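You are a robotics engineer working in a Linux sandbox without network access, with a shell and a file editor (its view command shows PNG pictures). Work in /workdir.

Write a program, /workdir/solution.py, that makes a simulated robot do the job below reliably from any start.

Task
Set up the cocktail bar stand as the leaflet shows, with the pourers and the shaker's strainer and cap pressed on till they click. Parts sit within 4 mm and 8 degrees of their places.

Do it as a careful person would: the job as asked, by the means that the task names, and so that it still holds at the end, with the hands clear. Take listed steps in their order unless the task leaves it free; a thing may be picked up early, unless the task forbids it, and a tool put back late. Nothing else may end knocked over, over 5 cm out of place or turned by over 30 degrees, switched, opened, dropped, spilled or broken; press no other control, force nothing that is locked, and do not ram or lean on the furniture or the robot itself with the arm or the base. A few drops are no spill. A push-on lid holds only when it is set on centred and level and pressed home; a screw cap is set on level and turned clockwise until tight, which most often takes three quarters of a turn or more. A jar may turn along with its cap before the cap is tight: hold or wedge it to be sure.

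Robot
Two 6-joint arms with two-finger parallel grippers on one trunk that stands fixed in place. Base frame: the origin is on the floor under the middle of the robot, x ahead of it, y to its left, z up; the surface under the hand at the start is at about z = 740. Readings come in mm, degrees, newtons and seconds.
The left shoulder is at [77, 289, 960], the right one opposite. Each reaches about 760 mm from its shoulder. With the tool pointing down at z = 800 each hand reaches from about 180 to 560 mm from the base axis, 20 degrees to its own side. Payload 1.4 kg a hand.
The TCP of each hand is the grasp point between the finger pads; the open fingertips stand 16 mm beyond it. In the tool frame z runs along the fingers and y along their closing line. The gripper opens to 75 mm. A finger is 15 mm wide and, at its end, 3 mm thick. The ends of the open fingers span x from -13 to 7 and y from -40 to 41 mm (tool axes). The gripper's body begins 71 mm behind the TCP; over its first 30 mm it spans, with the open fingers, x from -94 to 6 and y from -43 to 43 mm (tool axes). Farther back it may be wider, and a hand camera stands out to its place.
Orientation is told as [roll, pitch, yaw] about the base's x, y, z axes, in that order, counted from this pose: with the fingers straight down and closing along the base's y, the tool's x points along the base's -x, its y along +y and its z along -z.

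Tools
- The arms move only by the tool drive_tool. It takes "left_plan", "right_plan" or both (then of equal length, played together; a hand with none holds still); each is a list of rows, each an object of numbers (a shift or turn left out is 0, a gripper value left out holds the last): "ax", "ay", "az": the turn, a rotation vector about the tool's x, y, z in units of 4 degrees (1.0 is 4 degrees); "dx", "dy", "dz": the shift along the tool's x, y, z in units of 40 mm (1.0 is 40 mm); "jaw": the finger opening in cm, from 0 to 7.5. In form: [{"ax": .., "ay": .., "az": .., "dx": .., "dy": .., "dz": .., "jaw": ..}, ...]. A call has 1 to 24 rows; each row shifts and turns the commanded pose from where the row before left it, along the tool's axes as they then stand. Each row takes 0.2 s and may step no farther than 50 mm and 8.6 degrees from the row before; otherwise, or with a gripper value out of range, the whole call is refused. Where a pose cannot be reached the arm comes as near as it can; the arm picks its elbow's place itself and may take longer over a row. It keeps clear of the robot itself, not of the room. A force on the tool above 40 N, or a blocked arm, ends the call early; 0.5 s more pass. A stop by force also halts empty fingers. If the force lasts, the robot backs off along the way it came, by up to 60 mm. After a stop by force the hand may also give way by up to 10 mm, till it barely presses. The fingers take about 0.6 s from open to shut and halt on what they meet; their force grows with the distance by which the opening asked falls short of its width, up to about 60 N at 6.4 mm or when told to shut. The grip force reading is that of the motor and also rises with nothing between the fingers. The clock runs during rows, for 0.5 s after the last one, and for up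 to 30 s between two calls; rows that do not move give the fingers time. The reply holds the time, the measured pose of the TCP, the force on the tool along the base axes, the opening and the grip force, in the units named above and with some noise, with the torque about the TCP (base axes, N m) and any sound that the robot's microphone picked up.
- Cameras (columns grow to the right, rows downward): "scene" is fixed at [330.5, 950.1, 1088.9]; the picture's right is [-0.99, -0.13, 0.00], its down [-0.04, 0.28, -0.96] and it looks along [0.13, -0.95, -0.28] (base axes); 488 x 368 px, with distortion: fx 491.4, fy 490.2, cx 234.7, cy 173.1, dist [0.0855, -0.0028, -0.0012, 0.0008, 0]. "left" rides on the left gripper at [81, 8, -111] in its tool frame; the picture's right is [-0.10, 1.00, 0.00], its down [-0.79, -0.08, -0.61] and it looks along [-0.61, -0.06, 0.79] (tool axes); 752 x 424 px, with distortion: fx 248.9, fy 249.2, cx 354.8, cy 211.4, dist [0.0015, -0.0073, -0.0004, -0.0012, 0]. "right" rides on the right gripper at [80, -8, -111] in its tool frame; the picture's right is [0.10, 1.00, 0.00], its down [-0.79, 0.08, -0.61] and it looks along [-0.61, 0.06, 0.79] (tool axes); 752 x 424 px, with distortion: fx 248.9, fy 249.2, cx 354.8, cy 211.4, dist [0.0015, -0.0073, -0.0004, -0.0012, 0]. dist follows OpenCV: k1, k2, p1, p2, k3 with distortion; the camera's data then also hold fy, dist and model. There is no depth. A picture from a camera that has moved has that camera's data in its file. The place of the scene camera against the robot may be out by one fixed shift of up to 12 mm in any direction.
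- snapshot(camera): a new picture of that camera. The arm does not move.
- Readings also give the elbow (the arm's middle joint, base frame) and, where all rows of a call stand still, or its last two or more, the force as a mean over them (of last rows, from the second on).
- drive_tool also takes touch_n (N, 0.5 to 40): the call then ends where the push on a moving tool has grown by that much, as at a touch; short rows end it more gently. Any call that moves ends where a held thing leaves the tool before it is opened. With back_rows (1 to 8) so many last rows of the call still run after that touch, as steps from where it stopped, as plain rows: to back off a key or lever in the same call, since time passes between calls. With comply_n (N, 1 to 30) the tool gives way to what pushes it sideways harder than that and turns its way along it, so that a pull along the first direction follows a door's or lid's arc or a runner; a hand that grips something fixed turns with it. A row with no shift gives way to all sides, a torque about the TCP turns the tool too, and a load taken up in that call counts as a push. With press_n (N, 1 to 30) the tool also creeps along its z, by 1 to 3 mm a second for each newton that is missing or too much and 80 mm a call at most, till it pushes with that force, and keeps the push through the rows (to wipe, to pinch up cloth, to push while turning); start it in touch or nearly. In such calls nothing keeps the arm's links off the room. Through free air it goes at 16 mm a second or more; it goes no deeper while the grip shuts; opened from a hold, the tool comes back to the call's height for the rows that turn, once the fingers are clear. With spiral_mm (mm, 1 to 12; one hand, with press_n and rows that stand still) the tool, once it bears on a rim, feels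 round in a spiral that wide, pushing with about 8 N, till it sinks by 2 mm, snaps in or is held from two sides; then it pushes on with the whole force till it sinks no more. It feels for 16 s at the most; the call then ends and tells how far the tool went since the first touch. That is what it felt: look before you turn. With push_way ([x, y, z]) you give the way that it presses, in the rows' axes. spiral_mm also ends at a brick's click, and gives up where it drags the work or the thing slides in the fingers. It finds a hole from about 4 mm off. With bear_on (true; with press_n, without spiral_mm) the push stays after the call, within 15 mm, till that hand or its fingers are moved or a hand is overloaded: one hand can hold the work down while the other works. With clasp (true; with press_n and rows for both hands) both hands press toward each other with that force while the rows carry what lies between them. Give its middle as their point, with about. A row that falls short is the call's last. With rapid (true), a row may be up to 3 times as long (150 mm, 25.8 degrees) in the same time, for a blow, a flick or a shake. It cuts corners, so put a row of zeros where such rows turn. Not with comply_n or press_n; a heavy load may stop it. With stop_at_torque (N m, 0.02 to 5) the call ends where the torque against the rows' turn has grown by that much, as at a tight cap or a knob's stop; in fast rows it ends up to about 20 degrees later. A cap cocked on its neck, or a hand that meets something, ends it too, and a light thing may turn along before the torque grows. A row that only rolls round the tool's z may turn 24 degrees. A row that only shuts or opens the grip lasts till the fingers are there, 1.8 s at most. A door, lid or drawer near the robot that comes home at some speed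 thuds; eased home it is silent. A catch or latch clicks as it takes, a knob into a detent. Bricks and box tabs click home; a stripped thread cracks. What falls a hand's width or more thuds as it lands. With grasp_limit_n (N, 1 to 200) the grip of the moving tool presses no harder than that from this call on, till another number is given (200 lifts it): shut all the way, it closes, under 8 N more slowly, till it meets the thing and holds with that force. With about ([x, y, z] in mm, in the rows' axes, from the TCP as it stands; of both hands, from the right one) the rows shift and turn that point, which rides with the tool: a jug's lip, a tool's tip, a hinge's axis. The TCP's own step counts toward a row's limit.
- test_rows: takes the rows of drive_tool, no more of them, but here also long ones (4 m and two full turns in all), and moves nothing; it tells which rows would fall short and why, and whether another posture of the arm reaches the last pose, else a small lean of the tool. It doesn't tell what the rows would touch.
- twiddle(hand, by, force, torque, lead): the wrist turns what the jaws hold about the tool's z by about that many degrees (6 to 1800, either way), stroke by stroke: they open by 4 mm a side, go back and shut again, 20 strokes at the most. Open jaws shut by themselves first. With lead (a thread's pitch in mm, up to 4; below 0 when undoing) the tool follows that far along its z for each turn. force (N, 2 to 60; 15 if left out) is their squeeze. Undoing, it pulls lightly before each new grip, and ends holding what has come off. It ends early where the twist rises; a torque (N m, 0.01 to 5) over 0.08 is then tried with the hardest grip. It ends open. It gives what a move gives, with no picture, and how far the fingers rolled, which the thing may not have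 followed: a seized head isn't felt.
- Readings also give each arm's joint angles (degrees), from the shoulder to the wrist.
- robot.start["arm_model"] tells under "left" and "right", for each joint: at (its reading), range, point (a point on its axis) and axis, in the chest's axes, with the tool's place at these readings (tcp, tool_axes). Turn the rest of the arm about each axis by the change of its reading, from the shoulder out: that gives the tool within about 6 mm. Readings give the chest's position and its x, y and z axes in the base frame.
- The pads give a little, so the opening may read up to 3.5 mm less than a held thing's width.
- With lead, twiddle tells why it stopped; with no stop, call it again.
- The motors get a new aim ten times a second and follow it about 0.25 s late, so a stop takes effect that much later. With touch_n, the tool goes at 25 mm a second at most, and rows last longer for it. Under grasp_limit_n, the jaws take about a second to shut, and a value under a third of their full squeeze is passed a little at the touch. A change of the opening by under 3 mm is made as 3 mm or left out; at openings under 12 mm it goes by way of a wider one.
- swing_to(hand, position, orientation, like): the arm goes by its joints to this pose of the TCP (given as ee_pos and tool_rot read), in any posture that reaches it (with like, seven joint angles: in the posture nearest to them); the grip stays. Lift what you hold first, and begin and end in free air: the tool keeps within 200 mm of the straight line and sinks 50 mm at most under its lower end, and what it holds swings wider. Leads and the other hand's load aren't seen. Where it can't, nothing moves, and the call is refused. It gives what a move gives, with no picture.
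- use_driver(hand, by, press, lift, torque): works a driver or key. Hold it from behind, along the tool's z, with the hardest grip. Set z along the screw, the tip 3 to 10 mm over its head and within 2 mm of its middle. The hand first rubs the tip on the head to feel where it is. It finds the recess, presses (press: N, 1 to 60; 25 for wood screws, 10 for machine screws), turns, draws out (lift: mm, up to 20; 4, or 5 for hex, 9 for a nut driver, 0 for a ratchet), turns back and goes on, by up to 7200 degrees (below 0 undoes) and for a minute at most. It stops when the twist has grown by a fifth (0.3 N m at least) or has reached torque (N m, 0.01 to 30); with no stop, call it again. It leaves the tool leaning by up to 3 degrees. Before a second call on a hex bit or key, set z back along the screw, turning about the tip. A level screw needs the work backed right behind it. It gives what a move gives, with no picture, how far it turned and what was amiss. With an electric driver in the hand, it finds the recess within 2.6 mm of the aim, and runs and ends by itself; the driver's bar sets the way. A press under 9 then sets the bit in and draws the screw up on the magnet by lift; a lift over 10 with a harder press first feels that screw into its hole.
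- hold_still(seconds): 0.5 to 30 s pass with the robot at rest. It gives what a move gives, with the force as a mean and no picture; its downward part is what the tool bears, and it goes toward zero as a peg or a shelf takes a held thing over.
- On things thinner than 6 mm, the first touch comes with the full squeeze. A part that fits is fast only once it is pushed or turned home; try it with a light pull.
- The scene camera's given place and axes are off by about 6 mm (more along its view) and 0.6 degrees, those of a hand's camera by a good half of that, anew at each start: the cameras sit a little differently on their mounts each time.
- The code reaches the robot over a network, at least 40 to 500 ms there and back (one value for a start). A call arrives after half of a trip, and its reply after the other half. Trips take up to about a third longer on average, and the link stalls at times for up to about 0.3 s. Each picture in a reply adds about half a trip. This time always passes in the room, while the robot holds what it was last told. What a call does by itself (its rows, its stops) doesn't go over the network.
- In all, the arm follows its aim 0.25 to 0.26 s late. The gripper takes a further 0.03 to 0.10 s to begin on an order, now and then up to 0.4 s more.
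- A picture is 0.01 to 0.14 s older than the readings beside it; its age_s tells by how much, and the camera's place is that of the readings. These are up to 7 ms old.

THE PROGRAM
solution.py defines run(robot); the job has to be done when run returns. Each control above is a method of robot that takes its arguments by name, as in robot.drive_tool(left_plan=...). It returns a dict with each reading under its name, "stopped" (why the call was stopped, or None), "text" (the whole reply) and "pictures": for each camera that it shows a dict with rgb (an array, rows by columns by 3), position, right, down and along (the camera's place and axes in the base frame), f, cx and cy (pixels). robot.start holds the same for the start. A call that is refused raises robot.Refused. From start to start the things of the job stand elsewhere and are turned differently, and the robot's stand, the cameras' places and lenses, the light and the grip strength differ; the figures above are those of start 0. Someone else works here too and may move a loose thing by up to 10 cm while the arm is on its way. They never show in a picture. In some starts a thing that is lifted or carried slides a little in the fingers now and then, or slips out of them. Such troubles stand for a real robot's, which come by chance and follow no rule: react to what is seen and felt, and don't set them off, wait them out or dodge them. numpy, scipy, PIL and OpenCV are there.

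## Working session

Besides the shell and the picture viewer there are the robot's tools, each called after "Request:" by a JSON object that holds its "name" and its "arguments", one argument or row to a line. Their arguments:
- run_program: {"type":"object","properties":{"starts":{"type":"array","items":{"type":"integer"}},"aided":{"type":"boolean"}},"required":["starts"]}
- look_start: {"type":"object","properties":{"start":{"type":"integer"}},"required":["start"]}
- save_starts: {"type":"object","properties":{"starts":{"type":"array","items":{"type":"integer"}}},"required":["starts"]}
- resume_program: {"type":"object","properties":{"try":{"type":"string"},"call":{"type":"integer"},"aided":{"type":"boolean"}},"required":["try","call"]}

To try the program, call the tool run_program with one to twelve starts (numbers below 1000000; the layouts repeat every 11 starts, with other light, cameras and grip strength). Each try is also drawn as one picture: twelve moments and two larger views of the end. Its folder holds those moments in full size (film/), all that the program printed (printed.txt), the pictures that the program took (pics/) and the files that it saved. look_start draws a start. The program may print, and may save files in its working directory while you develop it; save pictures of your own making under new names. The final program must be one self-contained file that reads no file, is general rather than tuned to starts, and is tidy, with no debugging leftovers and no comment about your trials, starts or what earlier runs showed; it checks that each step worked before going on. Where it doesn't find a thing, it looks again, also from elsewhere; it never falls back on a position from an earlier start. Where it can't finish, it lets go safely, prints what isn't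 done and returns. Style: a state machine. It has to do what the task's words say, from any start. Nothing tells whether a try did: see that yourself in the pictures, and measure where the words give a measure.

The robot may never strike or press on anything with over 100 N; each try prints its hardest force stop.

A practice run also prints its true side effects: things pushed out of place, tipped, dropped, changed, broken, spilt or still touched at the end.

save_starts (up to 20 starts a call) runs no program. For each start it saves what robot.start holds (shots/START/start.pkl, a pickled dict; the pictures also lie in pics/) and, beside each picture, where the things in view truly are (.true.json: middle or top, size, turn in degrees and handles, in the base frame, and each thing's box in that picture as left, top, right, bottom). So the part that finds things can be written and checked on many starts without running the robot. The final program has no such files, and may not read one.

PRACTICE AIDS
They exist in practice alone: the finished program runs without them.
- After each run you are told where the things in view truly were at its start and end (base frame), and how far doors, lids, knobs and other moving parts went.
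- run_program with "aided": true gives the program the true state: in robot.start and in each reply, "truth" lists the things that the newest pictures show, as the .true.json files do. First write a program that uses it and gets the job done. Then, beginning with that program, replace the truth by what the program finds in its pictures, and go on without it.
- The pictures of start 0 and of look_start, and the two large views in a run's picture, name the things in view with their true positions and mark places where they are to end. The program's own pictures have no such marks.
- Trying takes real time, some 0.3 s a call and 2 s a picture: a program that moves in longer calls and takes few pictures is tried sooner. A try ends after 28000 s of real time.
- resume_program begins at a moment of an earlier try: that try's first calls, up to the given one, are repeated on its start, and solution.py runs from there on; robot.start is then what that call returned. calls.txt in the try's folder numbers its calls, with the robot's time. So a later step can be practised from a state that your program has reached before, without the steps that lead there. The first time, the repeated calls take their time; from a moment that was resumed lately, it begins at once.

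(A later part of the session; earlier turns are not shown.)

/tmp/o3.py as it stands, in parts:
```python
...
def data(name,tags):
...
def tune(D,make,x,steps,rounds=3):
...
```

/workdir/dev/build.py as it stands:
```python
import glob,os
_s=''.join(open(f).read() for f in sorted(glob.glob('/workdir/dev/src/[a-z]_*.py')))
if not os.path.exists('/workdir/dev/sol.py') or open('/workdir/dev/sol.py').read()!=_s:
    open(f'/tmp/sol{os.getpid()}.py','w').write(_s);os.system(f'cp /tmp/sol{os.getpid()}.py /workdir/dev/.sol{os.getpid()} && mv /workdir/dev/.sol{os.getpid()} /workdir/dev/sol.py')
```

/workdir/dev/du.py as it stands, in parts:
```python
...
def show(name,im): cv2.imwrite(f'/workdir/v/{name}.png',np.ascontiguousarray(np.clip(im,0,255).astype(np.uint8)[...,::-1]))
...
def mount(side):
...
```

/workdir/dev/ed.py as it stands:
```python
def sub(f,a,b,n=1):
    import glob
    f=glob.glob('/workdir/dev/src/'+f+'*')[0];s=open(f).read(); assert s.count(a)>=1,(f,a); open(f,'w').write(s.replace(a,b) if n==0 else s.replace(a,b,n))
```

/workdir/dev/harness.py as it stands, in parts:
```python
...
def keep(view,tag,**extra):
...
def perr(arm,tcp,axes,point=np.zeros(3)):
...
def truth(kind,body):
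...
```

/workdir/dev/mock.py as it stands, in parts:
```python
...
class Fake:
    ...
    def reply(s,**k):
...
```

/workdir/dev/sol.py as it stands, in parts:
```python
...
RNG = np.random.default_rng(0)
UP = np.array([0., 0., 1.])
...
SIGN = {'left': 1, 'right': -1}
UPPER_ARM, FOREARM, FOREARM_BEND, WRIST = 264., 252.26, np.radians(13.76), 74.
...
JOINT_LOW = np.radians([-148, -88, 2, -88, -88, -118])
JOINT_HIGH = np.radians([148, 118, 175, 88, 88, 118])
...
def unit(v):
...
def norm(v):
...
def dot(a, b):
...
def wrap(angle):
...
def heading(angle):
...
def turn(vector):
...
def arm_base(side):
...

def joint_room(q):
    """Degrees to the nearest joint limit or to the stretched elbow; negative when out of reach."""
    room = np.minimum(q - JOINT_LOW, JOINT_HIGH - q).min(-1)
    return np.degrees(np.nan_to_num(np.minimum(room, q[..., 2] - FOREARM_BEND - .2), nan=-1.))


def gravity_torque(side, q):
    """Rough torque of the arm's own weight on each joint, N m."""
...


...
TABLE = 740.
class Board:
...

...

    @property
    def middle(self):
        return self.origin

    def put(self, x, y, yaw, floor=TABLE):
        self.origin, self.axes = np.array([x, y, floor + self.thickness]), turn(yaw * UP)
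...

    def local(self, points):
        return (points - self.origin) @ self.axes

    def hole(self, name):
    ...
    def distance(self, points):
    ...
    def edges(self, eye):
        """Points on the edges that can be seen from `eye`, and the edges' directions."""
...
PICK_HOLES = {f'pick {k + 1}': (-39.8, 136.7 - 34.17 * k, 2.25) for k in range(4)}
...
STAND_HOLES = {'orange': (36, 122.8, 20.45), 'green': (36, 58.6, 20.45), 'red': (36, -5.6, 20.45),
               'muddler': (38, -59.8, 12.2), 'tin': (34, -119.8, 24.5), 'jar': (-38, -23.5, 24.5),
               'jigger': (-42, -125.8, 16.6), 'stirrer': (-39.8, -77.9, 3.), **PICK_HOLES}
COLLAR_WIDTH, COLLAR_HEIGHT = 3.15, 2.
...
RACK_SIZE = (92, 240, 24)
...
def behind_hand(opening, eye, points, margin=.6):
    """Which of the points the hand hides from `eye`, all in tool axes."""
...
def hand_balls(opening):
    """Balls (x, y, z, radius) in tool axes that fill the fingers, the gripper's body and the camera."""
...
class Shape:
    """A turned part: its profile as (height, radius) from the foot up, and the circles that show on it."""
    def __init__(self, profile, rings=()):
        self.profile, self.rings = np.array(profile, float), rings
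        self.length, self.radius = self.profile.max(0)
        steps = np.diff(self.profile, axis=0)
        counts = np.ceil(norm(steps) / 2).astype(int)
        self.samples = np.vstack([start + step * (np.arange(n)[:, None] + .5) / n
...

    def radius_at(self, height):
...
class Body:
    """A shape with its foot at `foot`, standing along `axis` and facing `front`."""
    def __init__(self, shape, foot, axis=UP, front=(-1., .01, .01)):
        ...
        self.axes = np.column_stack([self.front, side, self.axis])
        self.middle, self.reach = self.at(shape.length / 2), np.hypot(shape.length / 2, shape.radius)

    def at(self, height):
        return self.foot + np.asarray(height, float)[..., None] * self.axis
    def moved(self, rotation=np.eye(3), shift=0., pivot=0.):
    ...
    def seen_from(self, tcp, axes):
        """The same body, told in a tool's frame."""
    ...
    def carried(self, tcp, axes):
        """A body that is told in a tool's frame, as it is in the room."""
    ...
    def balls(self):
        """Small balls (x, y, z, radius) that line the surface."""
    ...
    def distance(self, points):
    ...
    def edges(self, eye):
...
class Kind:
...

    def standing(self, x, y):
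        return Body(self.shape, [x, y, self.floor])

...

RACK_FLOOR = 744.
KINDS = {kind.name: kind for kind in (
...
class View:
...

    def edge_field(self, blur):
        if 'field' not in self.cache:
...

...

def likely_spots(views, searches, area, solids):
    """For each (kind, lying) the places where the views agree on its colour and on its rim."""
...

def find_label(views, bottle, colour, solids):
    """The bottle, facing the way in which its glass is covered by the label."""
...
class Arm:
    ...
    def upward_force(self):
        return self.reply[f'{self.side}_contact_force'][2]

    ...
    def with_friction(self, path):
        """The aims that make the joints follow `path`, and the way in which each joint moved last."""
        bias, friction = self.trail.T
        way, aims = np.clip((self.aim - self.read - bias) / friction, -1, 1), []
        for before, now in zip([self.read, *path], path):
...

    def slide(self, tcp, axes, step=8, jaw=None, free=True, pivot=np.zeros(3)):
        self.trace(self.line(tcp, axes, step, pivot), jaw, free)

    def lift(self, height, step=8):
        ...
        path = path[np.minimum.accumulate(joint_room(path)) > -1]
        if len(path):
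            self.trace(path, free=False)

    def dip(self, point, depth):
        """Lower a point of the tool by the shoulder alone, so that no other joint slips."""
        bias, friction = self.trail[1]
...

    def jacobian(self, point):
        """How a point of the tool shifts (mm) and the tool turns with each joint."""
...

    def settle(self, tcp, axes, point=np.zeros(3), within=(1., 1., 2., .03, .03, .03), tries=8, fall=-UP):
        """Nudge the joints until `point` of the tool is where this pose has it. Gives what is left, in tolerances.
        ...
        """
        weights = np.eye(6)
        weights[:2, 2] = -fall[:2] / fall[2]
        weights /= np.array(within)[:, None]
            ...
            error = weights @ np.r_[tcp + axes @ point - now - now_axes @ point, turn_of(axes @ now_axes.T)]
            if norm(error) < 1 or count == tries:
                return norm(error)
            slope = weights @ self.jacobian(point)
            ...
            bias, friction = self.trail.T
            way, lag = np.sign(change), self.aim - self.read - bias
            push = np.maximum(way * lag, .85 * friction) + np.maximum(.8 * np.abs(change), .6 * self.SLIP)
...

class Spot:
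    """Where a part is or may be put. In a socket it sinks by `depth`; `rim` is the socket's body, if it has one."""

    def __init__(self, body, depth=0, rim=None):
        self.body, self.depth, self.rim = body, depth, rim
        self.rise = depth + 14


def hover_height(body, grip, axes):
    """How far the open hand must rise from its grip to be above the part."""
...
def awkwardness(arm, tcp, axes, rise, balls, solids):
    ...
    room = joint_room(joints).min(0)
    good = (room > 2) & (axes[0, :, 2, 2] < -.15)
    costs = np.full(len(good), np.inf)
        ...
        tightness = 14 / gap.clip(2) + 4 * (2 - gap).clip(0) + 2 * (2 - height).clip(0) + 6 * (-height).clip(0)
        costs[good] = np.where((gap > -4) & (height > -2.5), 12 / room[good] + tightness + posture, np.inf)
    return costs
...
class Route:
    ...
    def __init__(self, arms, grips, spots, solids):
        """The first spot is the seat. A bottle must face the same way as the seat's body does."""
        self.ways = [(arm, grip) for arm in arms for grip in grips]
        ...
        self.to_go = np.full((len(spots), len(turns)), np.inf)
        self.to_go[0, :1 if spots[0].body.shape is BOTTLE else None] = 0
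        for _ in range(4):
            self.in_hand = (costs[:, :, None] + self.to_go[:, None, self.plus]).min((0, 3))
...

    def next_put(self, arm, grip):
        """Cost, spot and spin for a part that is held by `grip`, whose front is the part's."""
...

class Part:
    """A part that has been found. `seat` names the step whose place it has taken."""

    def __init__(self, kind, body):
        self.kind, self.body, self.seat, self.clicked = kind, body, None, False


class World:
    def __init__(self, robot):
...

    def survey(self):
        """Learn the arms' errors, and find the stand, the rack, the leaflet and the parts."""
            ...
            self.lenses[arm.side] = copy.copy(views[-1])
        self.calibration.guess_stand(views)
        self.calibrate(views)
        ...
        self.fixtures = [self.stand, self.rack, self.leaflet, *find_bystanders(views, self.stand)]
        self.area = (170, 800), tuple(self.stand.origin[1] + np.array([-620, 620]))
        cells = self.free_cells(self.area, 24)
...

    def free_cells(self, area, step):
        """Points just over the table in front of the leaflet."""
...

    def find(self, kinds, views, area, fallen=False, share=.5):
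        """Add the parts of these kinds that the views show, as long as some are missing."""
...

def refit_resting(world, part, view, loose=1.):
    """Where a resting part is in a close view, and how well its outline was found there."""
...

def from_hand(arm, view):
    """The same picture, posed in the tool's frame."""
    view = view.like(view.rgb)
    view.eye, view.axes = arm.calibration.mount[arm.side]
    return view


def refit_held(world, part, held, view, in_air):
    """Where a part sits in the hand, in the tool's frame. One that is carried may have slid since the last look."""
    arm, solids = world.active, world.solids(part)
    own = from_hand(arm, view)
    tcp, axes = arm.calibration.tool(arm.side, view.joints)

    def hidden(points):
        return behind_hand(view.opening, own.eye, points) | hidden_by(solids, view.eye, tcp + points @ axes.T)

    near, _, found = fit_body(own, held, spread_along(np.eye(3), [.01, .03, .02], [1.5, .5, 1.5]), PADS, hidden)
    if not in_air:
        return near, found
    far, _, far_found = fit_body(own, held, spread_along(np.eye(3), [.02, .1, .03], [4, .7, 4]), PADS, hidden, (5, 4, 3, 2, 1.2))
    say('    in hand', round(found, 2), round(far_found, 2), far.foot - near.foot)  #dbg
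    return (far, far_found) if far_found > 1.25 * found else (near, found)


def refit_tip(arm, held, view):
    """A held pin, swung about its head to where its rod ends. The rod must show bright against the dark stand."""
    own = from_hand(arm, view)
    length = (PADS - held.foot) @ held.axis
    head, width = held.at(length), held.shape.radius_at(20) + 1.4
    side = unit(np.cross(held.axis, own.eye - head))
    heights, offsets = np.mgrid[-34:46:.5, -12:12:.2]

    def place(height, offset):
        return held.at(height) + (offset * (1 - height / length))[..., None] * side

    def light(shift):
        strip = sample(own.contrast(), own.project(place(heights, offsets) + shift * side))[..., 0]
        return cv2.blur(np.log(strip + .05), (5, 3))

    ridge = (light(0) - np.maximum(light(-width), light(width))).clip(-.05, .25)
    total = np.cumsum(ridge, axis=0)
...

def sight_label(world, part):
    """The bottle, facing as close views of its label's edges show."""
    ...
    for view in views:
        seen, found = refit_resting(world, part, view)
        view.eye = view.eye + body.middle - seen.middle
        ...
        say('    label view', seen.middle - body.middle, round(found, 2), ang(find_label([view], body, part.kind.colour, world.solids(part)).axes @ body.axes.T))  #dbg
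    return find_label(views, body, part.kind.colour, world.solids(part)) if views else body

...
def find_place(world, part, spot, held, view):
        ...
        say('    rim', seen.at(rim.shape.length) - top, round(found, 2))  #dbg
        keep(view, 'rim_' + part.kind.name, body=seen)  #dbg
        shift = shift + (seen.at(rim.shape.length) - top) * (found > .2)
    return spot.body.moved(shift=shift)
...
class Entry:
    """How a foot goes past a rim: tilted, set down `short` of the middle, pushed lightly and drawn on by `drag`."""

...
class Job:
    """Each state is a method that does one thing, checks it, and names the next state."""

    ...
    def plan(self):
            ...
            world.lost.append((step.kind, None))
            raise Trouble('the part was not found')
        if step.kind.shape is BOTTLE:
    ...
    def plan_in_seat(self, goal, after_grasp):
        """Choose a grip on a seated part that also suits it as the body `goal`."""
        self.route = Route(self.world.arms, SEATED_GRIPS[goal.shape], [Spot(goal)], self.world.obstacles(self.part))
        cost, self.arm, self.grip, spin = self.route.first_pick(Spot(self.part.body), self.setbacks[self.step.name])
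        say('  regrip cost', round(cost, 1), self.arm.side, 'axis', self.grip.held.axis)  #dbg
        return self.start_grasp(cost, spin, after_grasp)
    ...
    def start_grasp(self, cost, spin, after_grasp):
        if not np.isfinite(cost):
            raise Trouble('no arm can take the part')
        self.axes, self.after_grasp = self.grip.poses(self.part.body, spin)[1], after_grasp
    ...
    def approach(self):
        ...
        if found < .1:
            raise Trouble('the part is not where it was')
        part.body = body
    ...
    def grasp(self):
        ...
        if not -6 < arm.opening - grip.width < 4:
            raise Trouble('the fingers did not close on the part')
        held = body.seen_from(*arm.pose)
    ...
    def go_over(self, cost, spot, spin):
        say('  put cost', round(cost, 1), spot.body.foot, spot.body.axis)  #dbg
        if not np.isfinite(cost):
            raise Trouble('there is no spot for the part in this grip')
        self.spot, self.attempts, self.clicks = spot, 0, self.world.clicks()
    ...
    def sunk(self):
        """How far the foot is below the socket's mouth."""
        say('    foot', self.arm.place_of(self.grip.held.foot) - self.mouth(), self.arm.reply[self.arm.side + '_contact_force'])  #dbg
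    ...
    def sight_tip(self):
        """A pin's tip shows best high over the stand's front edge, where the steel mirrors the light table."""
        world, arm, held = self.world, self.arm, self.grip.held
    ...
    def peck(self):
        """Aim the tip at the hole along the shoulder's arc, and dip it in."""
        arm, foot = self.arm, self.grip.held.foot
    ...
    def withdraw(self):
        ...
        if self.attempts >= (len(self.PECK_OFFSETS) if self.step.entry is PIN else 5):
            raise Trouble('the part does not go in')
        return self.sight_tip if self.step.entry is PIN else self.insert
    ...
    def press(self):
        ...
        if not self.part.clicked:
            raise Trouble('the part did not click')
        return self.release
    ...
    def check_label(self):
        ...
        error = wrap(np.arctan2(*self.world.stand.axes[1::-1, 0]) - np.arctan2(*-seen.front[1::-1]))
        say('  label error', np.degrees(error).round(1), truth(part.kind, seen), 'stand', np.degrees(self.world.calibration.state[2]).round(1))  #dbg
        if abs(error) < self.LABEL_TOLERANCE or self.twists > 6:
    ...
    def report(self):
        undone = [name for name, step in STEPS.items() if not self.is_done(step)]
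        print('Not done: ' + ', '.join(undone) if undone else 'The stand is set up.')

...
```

```bash
cd /workdir/dev; cat > /tmp/o4.py <<'E'
import sys;sys.path.insert(0,'/tmp')
from o3 import *
def strainer(x):
    R,h0,h1,rn,hn,L,a=x
    return Shape([(0,R),*arc(h0,a,h1-h0,R-a,90,165),(hn,rn),(L,rn)],[(0,R),(hn,rn),(L,rn)])
def cap(x):
    R,h1,r1,L,r2=x
    return Shape([(0,R),(h1,r1),(L,r2)],[(0,R),(L,r2)])
def tin(x):
    r0,r1,L,ri=x
    return Shape([(0,r0),(L,r1)],[(0,r0),(L,ri)])
def jigger(x):
    r0,h1,r1,L,r2,ri=x
    return Shape([(0,r0),(h1,r1),(L,r2)],[(0,r0),(L,ri)])
def jar(x):
    R,h1,h2,r2,h3,r3,ri=x
    return Shape([(0,R),(h1,R),(h2,r2),(h3,r2),(h3+1,r3)],[(0,R),(h2,r2),(h3+.5,ri)])
def bottle(x):
    R,h0,hl,rn,h2,rl,L,ri,ro=x
    return Shape([(0,R),*arc(h0,0,hl,R,90,150),(h0+hl-1,rn+.2),(h0+hl+2,rn),(h2,rn),(h2+1,rl),(L-1,rl),(L,rl-.7)],[(0,R),(L,ri),(L-.7,ro)])
tags=['held_','pre_','left_']
for name,make,x,st in [('strainer',strainer,[30.5,10,30,14,31,45,10],[.3,1,.7,.25,.5,.4,1.5]),('cap',cap,[18,20,17,24,14.5],[.25,.7,.25,.4,.4]),('tin',tin,[24,27.3,100,26.5],[.25,.25,.5,.3]),('jigger',jigger,[16,18,16.3,50,21,20.7],[.25,2,.3,.4,.25,.3]),('jar',jar,[24,54,56,23,67,22,22.7],[.25,.7,.6,.25,.5,.4,.3]),('orange',bottle,[20,54,22,8.7,88,9.5,95,5.8,9.4],[.2,1,1,.25,.6,.25,.4,.25,.25])]:
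    D=data(name,tags)
    if name=='orange': D=(D+data('green',tags)+data('red',tags))[::2]
    print(name);tune(D,make,x,st,2)
E
time ./py /tmp/o4.py
```

```text
strainer
8 start 0.22
0.254 [29.9 11.  30.  14.  31.  45.  10. ]
0.254 [29.9 11.  30.  14.  31.  45.  10. ]
cap
9 start 0.275
0.414 [17.  21.4 17.  24.  14.9]
0.418 [17.  21.8 17.  24.  14.9]
tin
8 start 0.294
0.331 [23.5 27.8 99.5 26.2]
0.336 [23.9 27.8 99.5 26.2]
jigger
9 start 0.338
0.36 [15.5 20.  16.3 49.6 21.  20.7]
0.376 [15.5 20.  16.3 49.6 20.9 21.1]
jar
9 start 0.371
0.437 [23.8 54.7 56.6 23.2 66.5 22.4 22.4]
0.439 [23.8 54.3 56.6 23.2 66.5 22.4 22.4]
orange
29 start 0.373
0.409 [19.8 54.  23.   8.7 87.4  9.5 95.   5.8  9.7]
0.416 [19.8 54.  23.   8.7 87.4  9.7 95.   6.1  9.8]
real	0m19.825s
user	0m22.990s
sys	0m0.436s
```

```bash
cd /workdir/dev; grep -h -A8 "^cap cost" ../runs/036_start[01]/printed.txt | grep closed; cat > /tmp/e.py <<'E'
from ed import sub
sub('b','''BOTTLE = Shape([(0, 20), *arc(54, 0, 22, 20, 90, 150), (75, 8.9), (78, 8.7), (88, 8.7), (89, 9.5), (94, 9.5), (95, 8.8)],
               [(0, 20), (95, 5.8), (94.3, 9.4)])''','''BOTTLE = Shape([(0, 19.8), *arc(54, 0, 23, 19.8, 90, 150), (76, 8.9), (79, 8.7), (87.4, 8.7), (88.4, 9.7), (94, 9.7), (95, 9)],
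               [(0, 19.8), (95, 6), (94.3, 9.7)])''')
sub('b','''JAR = Shape([(0, 24), (54, 24), (56, 23), (67, 23), (68, 22)], [(0, 24), (56, 23), (67.5, 22.7)])
JIGGER = Shape([(0, 16), (18, 16.3), (50, 21)], [(0, 16), (50, 20.7)])
TIN = Shape([(0, 24), (100, 27.3)], [(0, 24), (100, 26.5)])
STRAINER = Shape([(0, 30.5), *arc(10, 10, 20, 20.5, 90, 165), (31, 14), (45, 14)], [(0, 30.5), (45, 14)])
CAP = Shape([(0, 18), (20, 17), (24, 14.5)], [(0, 18), (24, 14.5)])
POURER = Shape([(0, 5), (12, 5.7), (12.1, 10), (23, 10), (28, 2.5), (45, 2)], [(0, 5), (12, 5.7), (12.1, 10), (23, 10), (45, 2)])''',
'''JAR = Shape([(0, 23.8), (54.3, 23.8), (56.6, 23.2), (66.5, 23.2), (67.5, 22.4)], [(0, 23.8), (56.6, 23.2), (67, 22.4)])
JIGGER = Shape([(0, 15.6), (20, 16.3), (49.7, 21)], [(0, 15.6), (49.7, 21)])
TIN = Shape([(0, 23.8), (99.6, 27.7)], [(0, 23.8), (99.6, 26.2)])
STRAINER = Shape([(0, 29.9), *arc(11, 10, 19, 19.9, 90, 165), (31, 14), (45, 14)], [(0, 29.9), (31, 14), (45, 14)])
CAP = Shape([(0, 17), (21.8, 17), (24, 15)], [(0, 17), (24, 15)])
POURER = Shape([(0, 4.8), (11.2, 5), (11.3, 9.8), (23, 9.8), (29.5, 3.2), (45, 1.9)],
               [(0, 4.8), (11.2, 5), (11.3, 9.8), (23, 9.8), (45, 1.9)])''')
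E
./py /tmp/e.py; ./py /tmp/sl.py | awk '{r=0; for(i=1;i<=NF;i++) if($i=="ratio") r=$(i+1); if(r>0.98) print}' | cut -c1-130; ./py /tmp/pr.py; ./py /tmp/pr2.py | grep -v "?" | cut -c1-150 | grep -v -E "muddler|stirrer|pick"
```

```text
  closed 33.4 35.4
  closed 33.4 35.4
0 104_held_pourer near [0.3 0.6] [ 3. -4.  2.] | s 15 [0.3 0.6] ratio 0.99 [ 4. -5. 15.] edges 0.93
0 127_held_strainer near [0.3 0.1] [ 6. -2.  1.] | s 10 [0.3 0.1] ratio 1.04 [ 5. -2.  5.] edges 0.92
0 055_over_pourer near [0.4 0.5] [ 3. -1. -2.] | s 10 [0.4 0.5] ratio 1.06 [2. 1. 1.] edges 1.05
0 059_over_pourer near [0.4 0.5] [ 2. -3. -1.] | s 10 [0.4 0.5] ratio 1.01 [ 2. -0.  1.] edges 1.0
0 128_over_strainer near [0.3 0.1] [ 4. -1.  2.] | s 10 [0.3 0.2] ratio 1.32 [4. 2. 7.] edges 1.04
1 054_held_red near [ 0.4 -0.2] [  8.   2. -19.] | s 20 [0.4 0.3] ratio 3.29 [9. 2. 1.] edges 1.02
1 031_over_red near [0.5 0.1] [12.  7. -3.] | s 15 [0.3 0.2] ratio 1.07 [11.  5.  7.] edges 0.67
1 055_over_red near [ 0.4 -0.2] [  7.   3. -20.] | s 30 [0.4 0.3] ratio 3.03 [7. 3. 1.] edges 1.04
1 057_over_red near [ 0.2 -0.1] [  9.   3. -21.] | s 15 [0.2 0.2] ratio 2.09 [10.  3.  1.] edges 1.01
1 058_over_red near [ 0.3 -0.1] [  7.   3. -21.] | s 30 [0.2 0.1] ratio 1.84 [9. 3. 4.] edges 0.92
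1 060_over_red near [ 0.2 -0.1] [  8.   4. -17.] | s 20 [0.3 0.2] ratio 2.99 [8. 4. 0.] edges 1.39
1 139_over_strainer near [0.3 0.1] [9. 3. 4.] | s 15 [0.2 0.2] ratio 1.16 [ 8.  3. 19.] edges 0.75
3 072_held_pourer near [0.3 0.4] [-7.  3.  0.] | s 15 [0.3 0.5] ratio 1.19 [-8.  5. 13.] edges 1.13
4 032_held_pourer near [0.4 0.5] [4. 1. 1.] | s 15 [0.4 0.5] ratio 1.0 [ 5.  3. 14.] edges 0.88
4 119_over_pourer near [0.4 0.6] [ 6. -1. -1.] | s 10 [0.5 0.7] ratio 1.42 [ 4. -2.  3.] edges 1.4
4 216_over_strainer near [ 0.3 -0.1] [1. 2. 3.] | s 25 [0.2 0.1] ratio 1.03 [-3.  1. 19.] edges 0.57
bottle 0 absent 32 f [0.16 0.13 0.08] in [0.59 0.44 0.13] in-out [ 0.31  0.13 -0.05] wood [0.   0.14 0.77] d [ 1.  4. 12.]
bottle 0 pres 16 f [0.29 0.33 0.37] in [0.42 0.45 0.57] in-out [0.19 0.42 0.48] wood [0.14 0.08 0.05] d [4. 4. 2.]
bottle 1 absent 64 f [0.31 0.18 0.13] in [0.79 0.63 0.17] in-out [ 0.36  0.28 -0.03] wood [0.   0.02 0.2 ] d [ 2.  4. 11.]
bottle 1 pres 32 f [0.33 0.36 0.45] in [0.39 0.44 0.61] in-out [0.27 0.29 0.46] wood [0.09 0.05 0.02] d [6. 4. 3.]
cap 0 absent 12 f [0.16 0.15 0.08] in [0.39 0.25 0.1 ] in-out [ 0.04  0.03 -0.02] wood [0.   0.05 0.65] d [ 4.  7. 10.]
cap 0 pres 1 f [0.3 0.3 0.3] in [0.54 0.54 0.54] in-out [0.28 0.28 0.28] wood [0.28 0.28 0.28] d [6. 6. 6.]
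jar 0 absent 6 f [0.14 0.14 0.11] in [0.5  0.49 0.39] in-out [0.32 0.28 0.11] wood [0.08 0.23 0.45] d [10. 12. 15.]
jar 0 pres 3 f [0.41 0.43 0.49] in [0.44 0.44 0.45] in-out [0.44 0.44 0.44] wood [0.05 0.05 0.05] d [1. 1. 1.]
jar 1 absent 6 f [0.21 0.2  0.14] in [0.36 0.29 0.2 ] in-out [ 0.1   0.06 -0.05] wood [0.01 0.01 0.16] d [11. 11. 13.]
jar 1 pres 3 f [0.43 0.44 0.44] in [0.46 0.46 0.46] in-out [0.35 0.36 0.38] wood [0. 0. 0.] d [3. 3. 2.]
jigger 0 absent 6 f [0.14 0.13 0.11] in [0.82 0.62 0.21] in-out [ 0.3   0.25 -0.05] wood [0.04 0.14 0.48] d [ 7.  9. 13.]
jigger 0 pres 3 f [0.31 0.31 0.34] in [0.33 0.34 0.39] in-out [0.17 0.19 0.27] wood [0.42 0.41 0.37] d [2. 2. 2.]
jigger 1 absent 6 f [0.15 0.15 0.12] in [0.42 0.3  0.03] in-out [ 0.01  0.01 -0.03] wood [0.   0.   0.23] d [ 1.  4. 13.]
jigger 1 pres 3 f [0.5 0.5 0.5] in [0.34 0.35 0.38] in-out [0.29 0.3  0.33] wood [0.04 0.04 0.04] d [4. 4. 4.]
pourer 0 absent 46 f [0.15 0.11 0.08] in [0.32 0.14 0.02] in-out [ 0.08  0.   -0.03] wood [0.   0.09 0.63] d [0. 3. 9.]
pourer 0 pres 19 f [0.19 0.33 0.41] in [0.38 0.48 0.58] in-out [0.37 0.45 0.53] wood [0.09 0.04 0.02] d [5. 4. 3.]
pourer 1 absent 70 f [0.4  0.24 0.14] in [0.79 0.15 0.02] in-out [ 0.58  0.04 -0.  ] wood [0.   0.   0.05] d [ 0.  4. 10.]
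pourer 1 pres 30 f [0.12 0.35 0.5 ] in [0.23 0.45 0.61] in-out [-0.    0.4   0.59] wood [0.64 0.02 0.01] d [4. 3. 2.]
strainer 0 absent 12 f [0.08 0.07 0.05] in [0.33 0.31 0.13] in-out [ 0.06  0.04 -0.06] wood [0.02 0.24 0.74] d [ 4.  8. 10.]
strainer 0 pres 2 f [0.22 0.22 0.25] in [0.45 0.46 0.47] in-out [0.29 0.3  0.32] wood [0.33 0.32 0.28] d [3. 3. 3.]
strainer 1 absent 6 f [0.23 0.19 0.12] in [0.41 0.36 0.18] in-out [ 0.14  0.07 -0.  ] wood [0.08 0.13 0.43] d [ 7.  8. 13.]
strainer 1 pres 3 f [0.23 0.23 0.25] in [0.47 0.48 0.51] in-out [0.31 0.33 0.41] wood [0.25 0.24 0.2 ] d [3. 3. 2.]
tin 0 absent 6 f [0.11 0.1  0.07] in [0.85 0.84 0.16] in-out [ 0.17  0.15 -0.02] wood [0.   0.01 0.19] d [ 2.  4. 10.]
tin 0 pres 3 f [0.28 0.28 0.3 ] in [0.32 0.35 0.46] in-out [0.31 0.33 0.4 ] wood [0.23 0.2  0.09] d [3. 3. 2.]
tin 1 absent 6 f [0.21 0.19 0.13] in [0.29 0.27 0.19] in-out [ 0.   -0.01 -0.1 ] wood [0.08 0.14 0.24] d [10. 10. 14.]
tin 1 pres 3 f [0.42 0.43 0.44] in [0.09 0.09 0.1 ] in-out [-0.19 -0.16 -0.04] wood [0.24 0.2  0.03] d [3. 3. 2.]
```

```bash
cd /workdir/dev; cat > /tmp/e.py <<'E'
from ed import sub
import re,glob
def cut(f,a,b,new):
    f=glob.glob('/workdir/dev/src/'+f+'*')[0];s=open(f).read();i=s.index(a);j=s.index(b,i) if b else len(s);open(f,'w').write(s[:i]+new+s[j:])
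# ---- kinematics
cut('a','def joint_room','def gravity_torque','''def joint_room(q):
    """Degrees to the nearest joint limit, or thirds of the mm left to reach out; negative when out of reach."""
    stretch = (UPPER_ARM + FOREARM) * (np.cos(.1) - np.cos((q[..., 2] - FOREARM_BEND) / 2)) / 3
    return np.nan_to_num(np.minimum(np.degrees(np.minimum(q - JOINT_LOW, JOINT_HIGH - q).min(-1)), stretch), nan=-99.)


''')
# ---- shapes
sub('b','''        self.length, self.radius = self.profile.max(0)
''','''        self.length, self.radius = self.profile.max(0)
        self.stands = self.profile[0, 1] > 10
''')
sub('b','''        self.middle, self.reach = self.at(shape.length / 2), np.hypot(shape.length / 2, shape.radius)
''','''        self.middle, self.reach = self.at(shape.length / 2), np.hypot(shape.length / 2, shape.radius)
        self.lies = self.axis[2] < .7
''')
sub('b','''    def local(self, points):''','''    def under(self, points):
        return (np.abs(self.local(points)[..., :2]) < self.half).all(-1)

    def local(self, points):''')
cut('b','    def standing(self, x, y):','RACK_FLOOR =','''    def resting(self, lying, floor, yaw=0.):
        """The part on a floor, over the origin: upright, or on its side with its top toward the heading `yaw`."""
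        if not lying:
            return Body(self.shape, floor * UP)
        height, radius = self.shape.profile.T
        slopes = np.linspace(-.4, .4, 81)
        lifts = (radius + slopes[:, None] * (.45 * self.shape.length - height)).max(1)
        slope = slopes[lifts.argmin()]
        axis = unit(heading(np.float64(yaw)) + slope * UP)
        foot = (floor + lifts.min()) * UP - .45 * self.shape.length * axis
        return Body(self.shape, foot - (foot + np.mean(self.heights) * axis) * [1, 1, 0], axis)


''')
# ---- view
sub('c','''    def edge_field(self, blur):''','''    def colour_fill(self, body, colour):
        """How much more a colour shows just inside a body's outline than just outside. Steel mirrors any colour."""
        if colour == 'steel':
            return .3
        mask, band, (height, radius) = np.zeros_like(self.free), np.ones((15, 15), np.uint8), body.shape.profile.T
        rings = self.project(body.at(height)[:, None] + radius[:, None, None] * heading(np.arange(24) * np.pi / 12) @ body.axes.T)
        for pair in zip(rings, rings[1:]):
            cv2.fillConvexPoly(mask, cv2.convexHull(np.vstack(pair).round().astype(np.int32)), 1)
        inside, outside = (mask - cv2.erode(mask, band)) * self.free, (cv2.dilate(mask, band) - mask) * self.free
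        return (self.likeness(colour) * (inside / (inside.sum() + 30) - outside / (outside.sum() + 30))).sum()

    def edge_field(self, blur):''')
# ---- finding
cut('e','def likely_spots','def find_label','''class Posture:
    """A way in which a kind of part may rest: on the table or in the rack, or else on top of `board`."""

    def __init__(self, kind, lying, board=None):
        self.kind, self.board, self.floor = kind, board, board.origin[2] if board else TABLE if lying else kind.floor
        self.bodies = [kind.resting(lying, self.floor, yaw) for yaw in np.radians(np.arange(0, 360 if lying else 1, 15))]
        self.levels = [round(z / 2) * 2 for z in self.bodies[0].at(kind.heights)[:, 2]]
        self.rim = 0 if lying else kind.rim
        self.lowest_seen = TABLE + RACK_SIZE[2] - 4 if self.floor == RACK_FLOOR else self.floor - 5


def likely_spots(views, postures, area, solids):
    """For each posture the places where the views agree on the part's colour and on its rim."""
    grid, spots = floor_grid(area), {}
    wanted = [(level, posture.kind.colour) for posture in postures for level in posture.levels]
    maps = overhead(views, grid, wanted + [(posture.levels[-1], None) for posture in postures if posture.rim])
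    for posture in postures:
        kind = posture.kind
        colour = np.mean([maps[level, kind.colour] for level in posture.levels], axis=0)
        score = cv2.GaussianBlur(colour, (0, 0), .3 + kind.shape.radius / 10)
        if posture.rim:
            out = heading(np.linspace(0, 2 * np.pi, 90, endpoint=False))
            score = (.3 + score) * match_outline(maps[posture.levels[-1], None], posture.rim * out, np.cross(UP, out))
        else:
            score = score - .8 * cv2.GaussianBlur(colour, (0, 0), 3 + kind.shape.radius / 2)
        for solid in solids:
            score *= solid.distance(grid + (posture.lowest_seen + 17) * UP) > 5
        if posture.board:
            score *= posture.board.under(grid)
        peaks = (score == cv2.dilate(score, np.ones((9, 9)))) & (score > .02)
        spots[posture] = grid[peaks][np.argsort(-score[peaks])[:5 + 2 * kind.count]]
    return spots


def find_parts(views, postures, area, solids):
    """Candidates (score, kind, body), best first, from colour and outline in several views. A sure one scores 1."""
    trials = [(posture, body.moved(shift=spot)) for posture, spots in likely_spots(views, postures, area, solids).items()
              for spot in spots for body in posture.bodies]
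    if not trials:
        return []
    shifts = np.mgrid[-8:8.1:2, -8:8.1:2, 0:1].reshape(3, -1).T
    closeness = np.array([view_weight(view, np.array([body.at(posture.kind.heights[-1]) for posture, body in trials]))
                          for view in views])
    closeness *= closeness >= np.sort(closeness, axis=0)[-min(6, len(views))]
    totals, weights = np.zeros((len(trials), len(shifts))), np.full(len(trials), .4)
    for view, close in zip(views, closeness):
        for k in np.flatnonzero(close):
            posture, body = trials[k]
            kind, (points, ways) = posture.kind, body.edges(view.eye)
            seen = view.shows(points) & (points[:, 2] > posture.lowest_seen)
            if seen.sum() > 10:
                weight = close[k] * seen.mean()
                pixels = view.project(points[seen]) + (view.project(body.middle + shifts) - view.project(body.middle))[:, None]
                outline = dot(sample(view.edge_field(1.5), pixels), doubled(view.normals(points[seen], ways[seen]))).mean(1)
                colour = sample(view.likeness(kind.colour), view.project(body.at(kind.heights) + shifts[:, None])).mean((1, 2))
                totals[k] += weight * outline.clip(0) * (.3 + colour) / kind.sure
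                weights[k] += weight
        view.cache.clear()
    return sorted(((score.max(), posture.kind, body.moved(shift=shifts[score.argmax()]))
                   for score, (posture, body) in zip(totals / weights[:, None], trials)), key=lambda found: -found[0])


''')
s=open('src/e_find.py').read()
open('src/e_find.py','w').write(s+'''

def resting_spread(body, loose=1.):
    """How far a resting part may be from where it is thought to be."""
    turns = [.02 * loose, .02 * loose, .15] if body.lies else [.004, .004, .001] if body.shape.stands else [.03, .03, .001]
    return spread_along(np.eye(3), np.multiply(turns, loose), [4 * loose, 4 * loose, .7 * loose ** (1 + body.lies)])


def sight(view, kind, body, solids, spread):
    """A resting part in a close view: its body, the doubt that is left, and how well it shows (0 if it doesn't)."""
    def hidden(points):
        return hidden_by(solids, view.eye, points)

    seen, information, found = fit_body(view, body, spread, body.at(kind.heights[-1]), hidden, (4, 3, 2, 1.2))
    points, _ = seen.edges(view.eye)
    found *= min(3 * (view.shows(points) & ~hidden(points)).mean(), 1) if found else 0
    say('    sight', seen.middle - body.middle, ang(seen.axes @ body.axes.T), round(found, 2), round(view.colour_fill(seen, kind.colour), 2), truth(kind, seen))  #dbg
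    keep(view, 'sight_' + kind.name, body=seen, was=body, solids=solids)  #dbg
    shown = found > .15 and view.colour_fill(seen, kind.colour) > .08
    return seen, np.linalg.inv(np.linalg.inv(spread) + information), found * shown


def confirm(views, kind, body, solids):
    """Fit a part in each view, within what the ones before allow. Gives how well they show it (0 unless two do) and its body."""
    spread, scores = resting_spread(body, 2), []
    for view in views:
        seen, left, found = sight(view, kind, body, solids, spread)
        if found:
            body, spread = seen, left + np.diag([.004] * 3 + [1.5] * 3) ** 2
            scores.append(found)
    return sum(scores) * (len(scores) > 1), body
''')
# ---- arm
cut('f','        if len(path):\n            self.trace(path, free=False)','    def dip','''        if len(path):
            with contextlib.suppress(OutOfReach):
                self.trace(path, free=False)

''')
sub('f','''    def jacobian(self, point):''','''    def sink(self, point, level, stride=4.):
        """Lower a point of the tool to a level, or until it rests on something."""
        stalls, height = 0, self.place_of(point)[2]
        while stalls < 2 and height > level + .8:
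            depth, before = min(height - level, stride), height
            self.dip(point, depth)
            height = self.place_of(point)[2]
            stalls = stalls + 1 if before - height < .3 * depth else 0

    def line_up(self, tcp, axes, point, height, within, tries, step=2):
        """Bring `point` of the tool to where a dip by `height` takes it to its place in this pose. Gives what settle gives."""
        fall = self.jacobian(point)[:3, 1]
        tcp = tcp + height * fall / fall[2]
        if norm(tcp + axes @ point - self.place_of(point)) > 4:
            self.slide(tcp, axes, step, free=False, pivot=point)
        return self.settle(tcp, axes, point, within, tries, fall)

    def jacobian(self, point):''')
sub('f','''    def settle(self, tcp, axes, point=np.zeros(3), within=(1., 1., 2., .03, .03, .03), tries=8, fall=-UP):''','''    def settle(self, tcp, axes, point, within, tries, fall=-UP):''')
sub('f','''        weights = np.eye(6)
''','''        weights, (bias, friction) = np.eye(6), self.trail.T
''')
sub('f','''            if norm(error) < 1 or count == tries:
''','''            blocked = (np.abs(self.aim - self.read - bias) > friction + .03).any()
            if norm(error) < 1 or count == tries or blocked:
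''')
sub('f','''            bias, friction = self.trail.T
            way, lag =''','''            way, lag =''')
sub('f','''    @property
    def upward_force(self):
        return self.reply[f'{self.side}_contact_force'][2]

''','')
sub('f','''    def slide(self, tcp, axes, step=8, jaw=None, free=True, pivot=np.zeros(3)):
        self.trace(self.line(tcp, axes, step, pivot), jaw, free)''','''    def slide(self, tcp, axes, step, free=True, pivot=np.zeros(3)):
        self.trace(self.line(tcp, axes, step, pivot), free=free)''')
# ---- planning
cut('h','class Spot:','def hover_height','''class Spot:
    """Where a part is or may be put. In a socket it sinks by `depth`; `rim` is the socket's body, if it has one."""

    def __init__(self, body, depth=0, rim=None):
        self.body, self.depth, self.rim = body, depth, rim
        self.rise = depth + 19 if depth else 14


''')
sub('h','good = (room > 2) & (axes[0, :, 2, 2] < -.15)','good = (room > -.3) & (axes[0, :, 2, 2] < -.15)')
sub('h','''        costs[good] = np.where((gap > -4) & (height > -2.5), 12 / room[good] + tightness + posture, np.inf)''',
'''        stretch = 12 / room[good].clip(1.5) + 6 * (1.5 - room[good]).clip(0)
        costs[good] = np.where((gap > -6) & (height > -3.5), stretch + tightness + posture, np.inf)''')
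sub('h','''        """The first spot is the seat. A bottle must face the same way as the seat's body does."""''','''        """The first spot is the seat. A bottle that doesn't face as the seat's body does has to be turned there."""''')
sub('h','''        self.to_go[0, :1 if spots[0].body.shape is BOTTLE else None] = 0
''','''        self.to_go[0] = (spots[0].body.shape is BOTTLE) * (turns > 0) * (12 + 2 * np.minimum(turns, len(turns) - turns))
''')
cut('h','    def next_put',None,'''    def next_put(self, arm, grip, noise):
        """Cost, spot and spin for a part that is held by `grip`, whose front is the part's."""
        costs = np.array([stance_costs(arm, grip, spot, self.solids) for spot in self.spots]) + self.to_go
        spot, spin = np.unravel_index((costs + noise * RNG.random(costs.shape)).argmin(), costs.shape)
        return costs[spot, spin], self.spots[spot], SPINS[spin]
''')
# ---- world
cut('i','class Part:','class World','''class Part:
    """A part that has been found. `seat` names the step whose place it has taken, and `done` says that it needs no more."""

    def __init__(self, kind, body):
        self.kind, self.body, self.seat, self.done = kind, body, None, False


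''')
cut('i','    def survey(self):','        self.calibration.guess_stand','''    def survey(self, scatter):
        """Learn the arms' errors, and find the stand, the rack, the leaflet and the parts."""
        views = []
        self.use(self.arms[1])
        for arm in self.arms:
            arm.rest()
        for arm in self.arms:
            for pose in FIRST_LOOKS + scatter * RNG.uniform(-1, 1, np.shape(FIRST_LOOKS)) * [1, 2, 0, .5, .2]:
                self.travel(arm, *own_pose(arm.side, *pose), jaw=75)
                views.append(arm.look())
            self.calibration.fit_mount(views[-len(FIRST_LOOKS):])
            for view in views[-len(FIRST_LOOKS):]:
                view.mask_hand(*self.calibration.mount[arm.side])
                self.calibration.pose_view(view)
            self.lenses[arm.side] = copy.copy(views[-1])
''')
cut('i','        self.area = (170, 800)','    def free_cells','''        x, y, _ = self.stand.origin
        self.area = (x - 330, 800), (y - 620, y + 620)
        more = self.look_at(self.free_cells(self.area, 24), 14, earlier=views, distances=(280, 350), height=165)
        self.calibrate(more)
        self.find([Posture(kind, kind.lies) for kind in KINDS.values()], views + more, self.area, 1.5)
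        self.lost = [(kind, None) for kind in KINDS.values() if self.missing(kind)]

    def lose(self, part):
        """The part is not where it was thought to be."""
        self.parts.remove(part)
        self.lost.append((part.kind, part.body.middle))

    def search(self, kind, near):
        """Look for a missing part, however it rests: near where it last was, and then all over the table."""
        areas, views, missing = [(self.area, 14)], [], self.missing(kind)
        if near is not None:
            areas[:0] = [([(middle - reach, middle + reach) for middle in near[:2]], count) for reach, count in ((130, 5), (270, 7))]
        postures = [Posture(kind, lying, board) for board in (None, self.stand, self.rack) for lying in (False, True)
                    if lying or kind.shape.stands or not (board or kind.lies)]
        for area, count in areas:
            cells = self.free_cells(area, 24)
            if len(cells) and self.missing(kind) >= max(missing, 1):
                height = 165 if kind.floor > TABLE else 110
                views += self.look_at(cells, count, earlier=views, distances=(height + 90, height + 170), height=height)
                for view in views[-count:]: keep(view, 'search_' + kind.name, area=area)  #dbg
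                self.find(postures, views, area, np.inf)

''')
cut('i','    def find(self, kinds',None,'''    def has_room(self, kind, body):
        """Whether a part can be there without being inside something else, or behind the leaflet."""
        balls, (_, sideways, ahead) = body.balls()[:, :3], self.leaflet.local(body.middle)
        solids = [solid for solid in self.solids() if body.lies or kind.floor == TABLE or solid is not self.rack]
        return ((ahead > 0 or abs(sideways) > 220)
                and all(solid.distance(balls).min() > -2 and body.distance(solid.middle) > 0 for solid in solids))

    def look_closely(self, kind, body):
        return self.look_at(body.at(kind.heights[-1:]), 3, distances=(180, 270), height=110)

    def find(self, postures, views, area, trusted):
        """Add the missing parts that the views show. One that scores less than `trusted` must be borne out by close views."""
        candidates, refuted = find_parts(views, postures, area, self.solids()), []
        while candidates:
            score, kind, body = candidates.pop(0)
            if score < .35 or not self.missing(kind) or refuted.count(kind) > 2 or not self.has_room(kind, body):
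                continue
            say('  candidate', kind.name, body.middle, body.axis, round(score, 2), truth(kind, body))  #dbg
            if score < trusted:
                rivals = [other for other in candidates if other[1] is kind and norm(other[2].middle - body.middle) < kind.shape.length / 2 + 10]
                candidates = [other for other in candidates if other not in rivals]
                close = self.look_closely(kind, body)
                bodies = [body] + [other[2] for other in rivals[:8] if other[0] > .6 * score and self.has_room(*other[1:])]
                score, body = max((confirm(close, kind, body, self.solids()) for body in bodies), key=lambda fit: fit[0])
                say('  confirmed', round(score, 2), body.middle, body.axis, truth(kind, body))  #dbg
            if score and self.has_room(kind, body):
                self.parts.append(Part(kind, find_label(views, body, kind.colour, self.solids()) if kind.shape is BOTTLE else body))
            else:
                refuted.append(kind)
''')
# ---- close looks
cut('j','def refit_resting','def from_hand','''def spot_check(world, part, view, slack):
    """The resting part as a close view shows it; None unless it is there within `slack` mm."""
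    seen, _, found = sight(view, part.kind, part.body, world.solids(part), resting_spread(part.body))
    height = part.kind.heights[-1]
    return seen if found and norm(seen.at(height) - part.body.at(height)) < slack else None


''')
cut('j','def from_hand','def sight_label','''def from_hand(arm, view):
    """The same picture, posed in the tool's frame."""
    view = view.like(view.rgb)
    view.eye, view.axes = arm.calibration.mount[arm.side]
    return view


def refit_held(world, part, held, view, hanging):
    """Where a part sits in the hand, in the tool's frame. One that is `hanging` there may have slid down."""
    arm, solids = world.active, world.solids(part)
    own, (tcp, axes) = from_hand(arm, view), arm.calibration.tool(arm.side, view.joints)
    masked = copy.copy(own)
    masked.free, masked.cache = view.free, {}

    def hidden(points):
        return behind_hand(view.opening, own.eye, points) | hidden_by(solids, view.eye, tcp + points @ axes.T)

    def fit(start, spread):
        body, _, found = fit_body(own, start, spread, PADS, hidden)
        return found * (.15 + max(masked.colour_fill(body, part.kind.colour), 0)), body

    # One picture tells little of the distance from the camera, so that is kept.
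    ray, down = unit((held.middle - own.eye) * [1, 0, 1]), np.r_[0, 0, 0, unit(-axes[2] * [1, 0, 1])]
    spread = spread_along(np.column_stack([np.cross([0, 1, 0], ray), [0, 1, 0], ray]), [.01, .05, .02], [1.4, .5, .3])
    score, body = fit(held, spread)
    say('    in hand', round(score, 3))  #dbg
    if hanging:
        slid = max((fit(held.moved(shift=slide * down[3:]), spread + 4 * np.outer(down, down)) for slide in range(5, 36, 5)),
                   key=lambda fit: fit[0])
        if slid[0] > 1.5 * score:
            say('  SLID', round(slid[0] / score, 2), slid[1].middle - body.middle)  #dbg
            body = slid[1]
    return body


def tip_stations(world, arm, part, held, axes):
    """Three places of the TCP, apart from each other, where the camera sees a held pin's tip against the bare stand."""
    stand, eye = world.stand, axes @ arm.calibration.mount[arm.side][0]
    rays = unit(held.at([0, -8, 12, 24]) @ axes.T - eye)
    along, back = np.mgrid[-150:151:10, 40:101:15].reshape(2, -1, 1)
    tcp = stand.origin - 62 * stand.axes[:, 0] + along * stand.axes[:, 1] - back * rays[0] - axes @ held.foot
    axes = np.array([axes] * len(tcp))
    joints = arm.joints_for(tcp, axes)
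    good = joint_room(joints) > 1.5
    tcp, back, eyes = tcp[good], back[good, 0], tcp[good] + eye
    gaps, _ = clearance(world.obstacles(part), arm.side, joints[good], tcp, axes[good], np.vstack([hand_balls(arm.opening), held.balls()]))
    grounds = eyes[:, None] + rays * ((stand.origin[2] - eyes[:, 2:]) / rays[:, 2])[..., None]
    clutter = hidden_by(world.solids(part)[1:], np.repeat(eyes, len(rays), axis=0), grounds.reshape(-1, 3), 8).reshape(-1, len(rays))
    costs = (clutter | ~stand.under(grounds)).sum(1) + (18 - gaps).clip(0) - back / 60 + norm(tcp - arm.pose[0]) / 120
    stations = []
    while len(stations) < 3 and (costs < 12).any():
        stations.append(tcp[costs.argmin()])
        costs = costs + 99 * (norm(grounds[:, 0] - grounds[costs.argmin(), 0]) < 9)
    return sorted(stations, key=lambda station: station[1])


def refit_tip(arm, held, views):
    """A held pin, swung about its head to where its rod ends. The rod must show bright against the dark stand."""
    eye, length = arm.calibration.mount[arm.side][0], (PADS - held.foot) @ held.axis
    head, width = held.at(length), held.shape.radius_at(20) + 1.4
    side = unit(np.cross(held.axis, eye - head))
    heights, offsets = np.mgrid[-34:46:.5, -12:12:.2]
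    places = held.at(heights) + (offsets * (1 - heights / length))[..., None] * side

    def ridge(view):
        left, middle, right = (cv2.blur(np.log(sample(view.contrast(), view.project(places + shift * side))[..., 0] + .05), (5, 3))
                               for shift in (-width, 0, width))
        return (middle - np.maximum(left, right)).clip(-.05, .25)

    total = np.cumsum(np.median([ridge(from_hand(arm, view)) for view in views], axis=0), axis=0)
    ends = np.arange(16, len(total) - 44)
    score = (total[ends + 44] - total[ends]) / 44 + (total[ends + 16] - 2 * total[ends] + total[ends - 16]) / 16
    score -= .03 * np.hypot(heights[ends] / 12, offsets[ends] / 6)
    row, column = np.unravel_index(score.argmax(), score.shape)
    say('    tip score', round(score.max(), 2))  #dbg
    if score.max() < .06:
        return held
    ray = unit(places[ends[row], column] - eye)
    nearest = (head - eye) @ ray
    tip = eye + ray * (nearest + np.sqrt(max(length ** 2 + nearest ** 2 - norm(head - eye) ** 2, 0)))
    return held.moved(turn(np.cross(held.axis, unit(head - tip))), 0, head)


''')
cut('j','        seen, found = refit_resting(world, part, view)','    return find_label','''        seen = spot_check(world, part, view, 10) or body
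        view.eye = view.eye + body.middle - seen.middle
        say('    label view', ang(find_label([view], body, part.kind.colour, world.solids(part)).axes @ body.axes.T))  #dbg
''')
sub('j',"        keep(view, 'rim_' + part.kind.name, body=seen)  #dbg\n",'')
E
./py /tmp/e.py
cat > src/k_job.py <<'E'


# ---------------------------------------------------------------- the job

def side_grips(shape, height, leans, best=15, **options):
    return [side_grip(shape, height, lean, min(((lean - best) / 22) ** 2, 4), **options) for lean in leans]


def press_grips(shape, height, width):
    """The fingertips closed to `width` just over a shoulder of the part, so that they bear on it."""
    return [Grip(grip.held, width, grip.penalty) for grip in side_grips(shape, height, (0, 8, 16, 24, 32, 40), 8, pad=(2., 0., 16.))]


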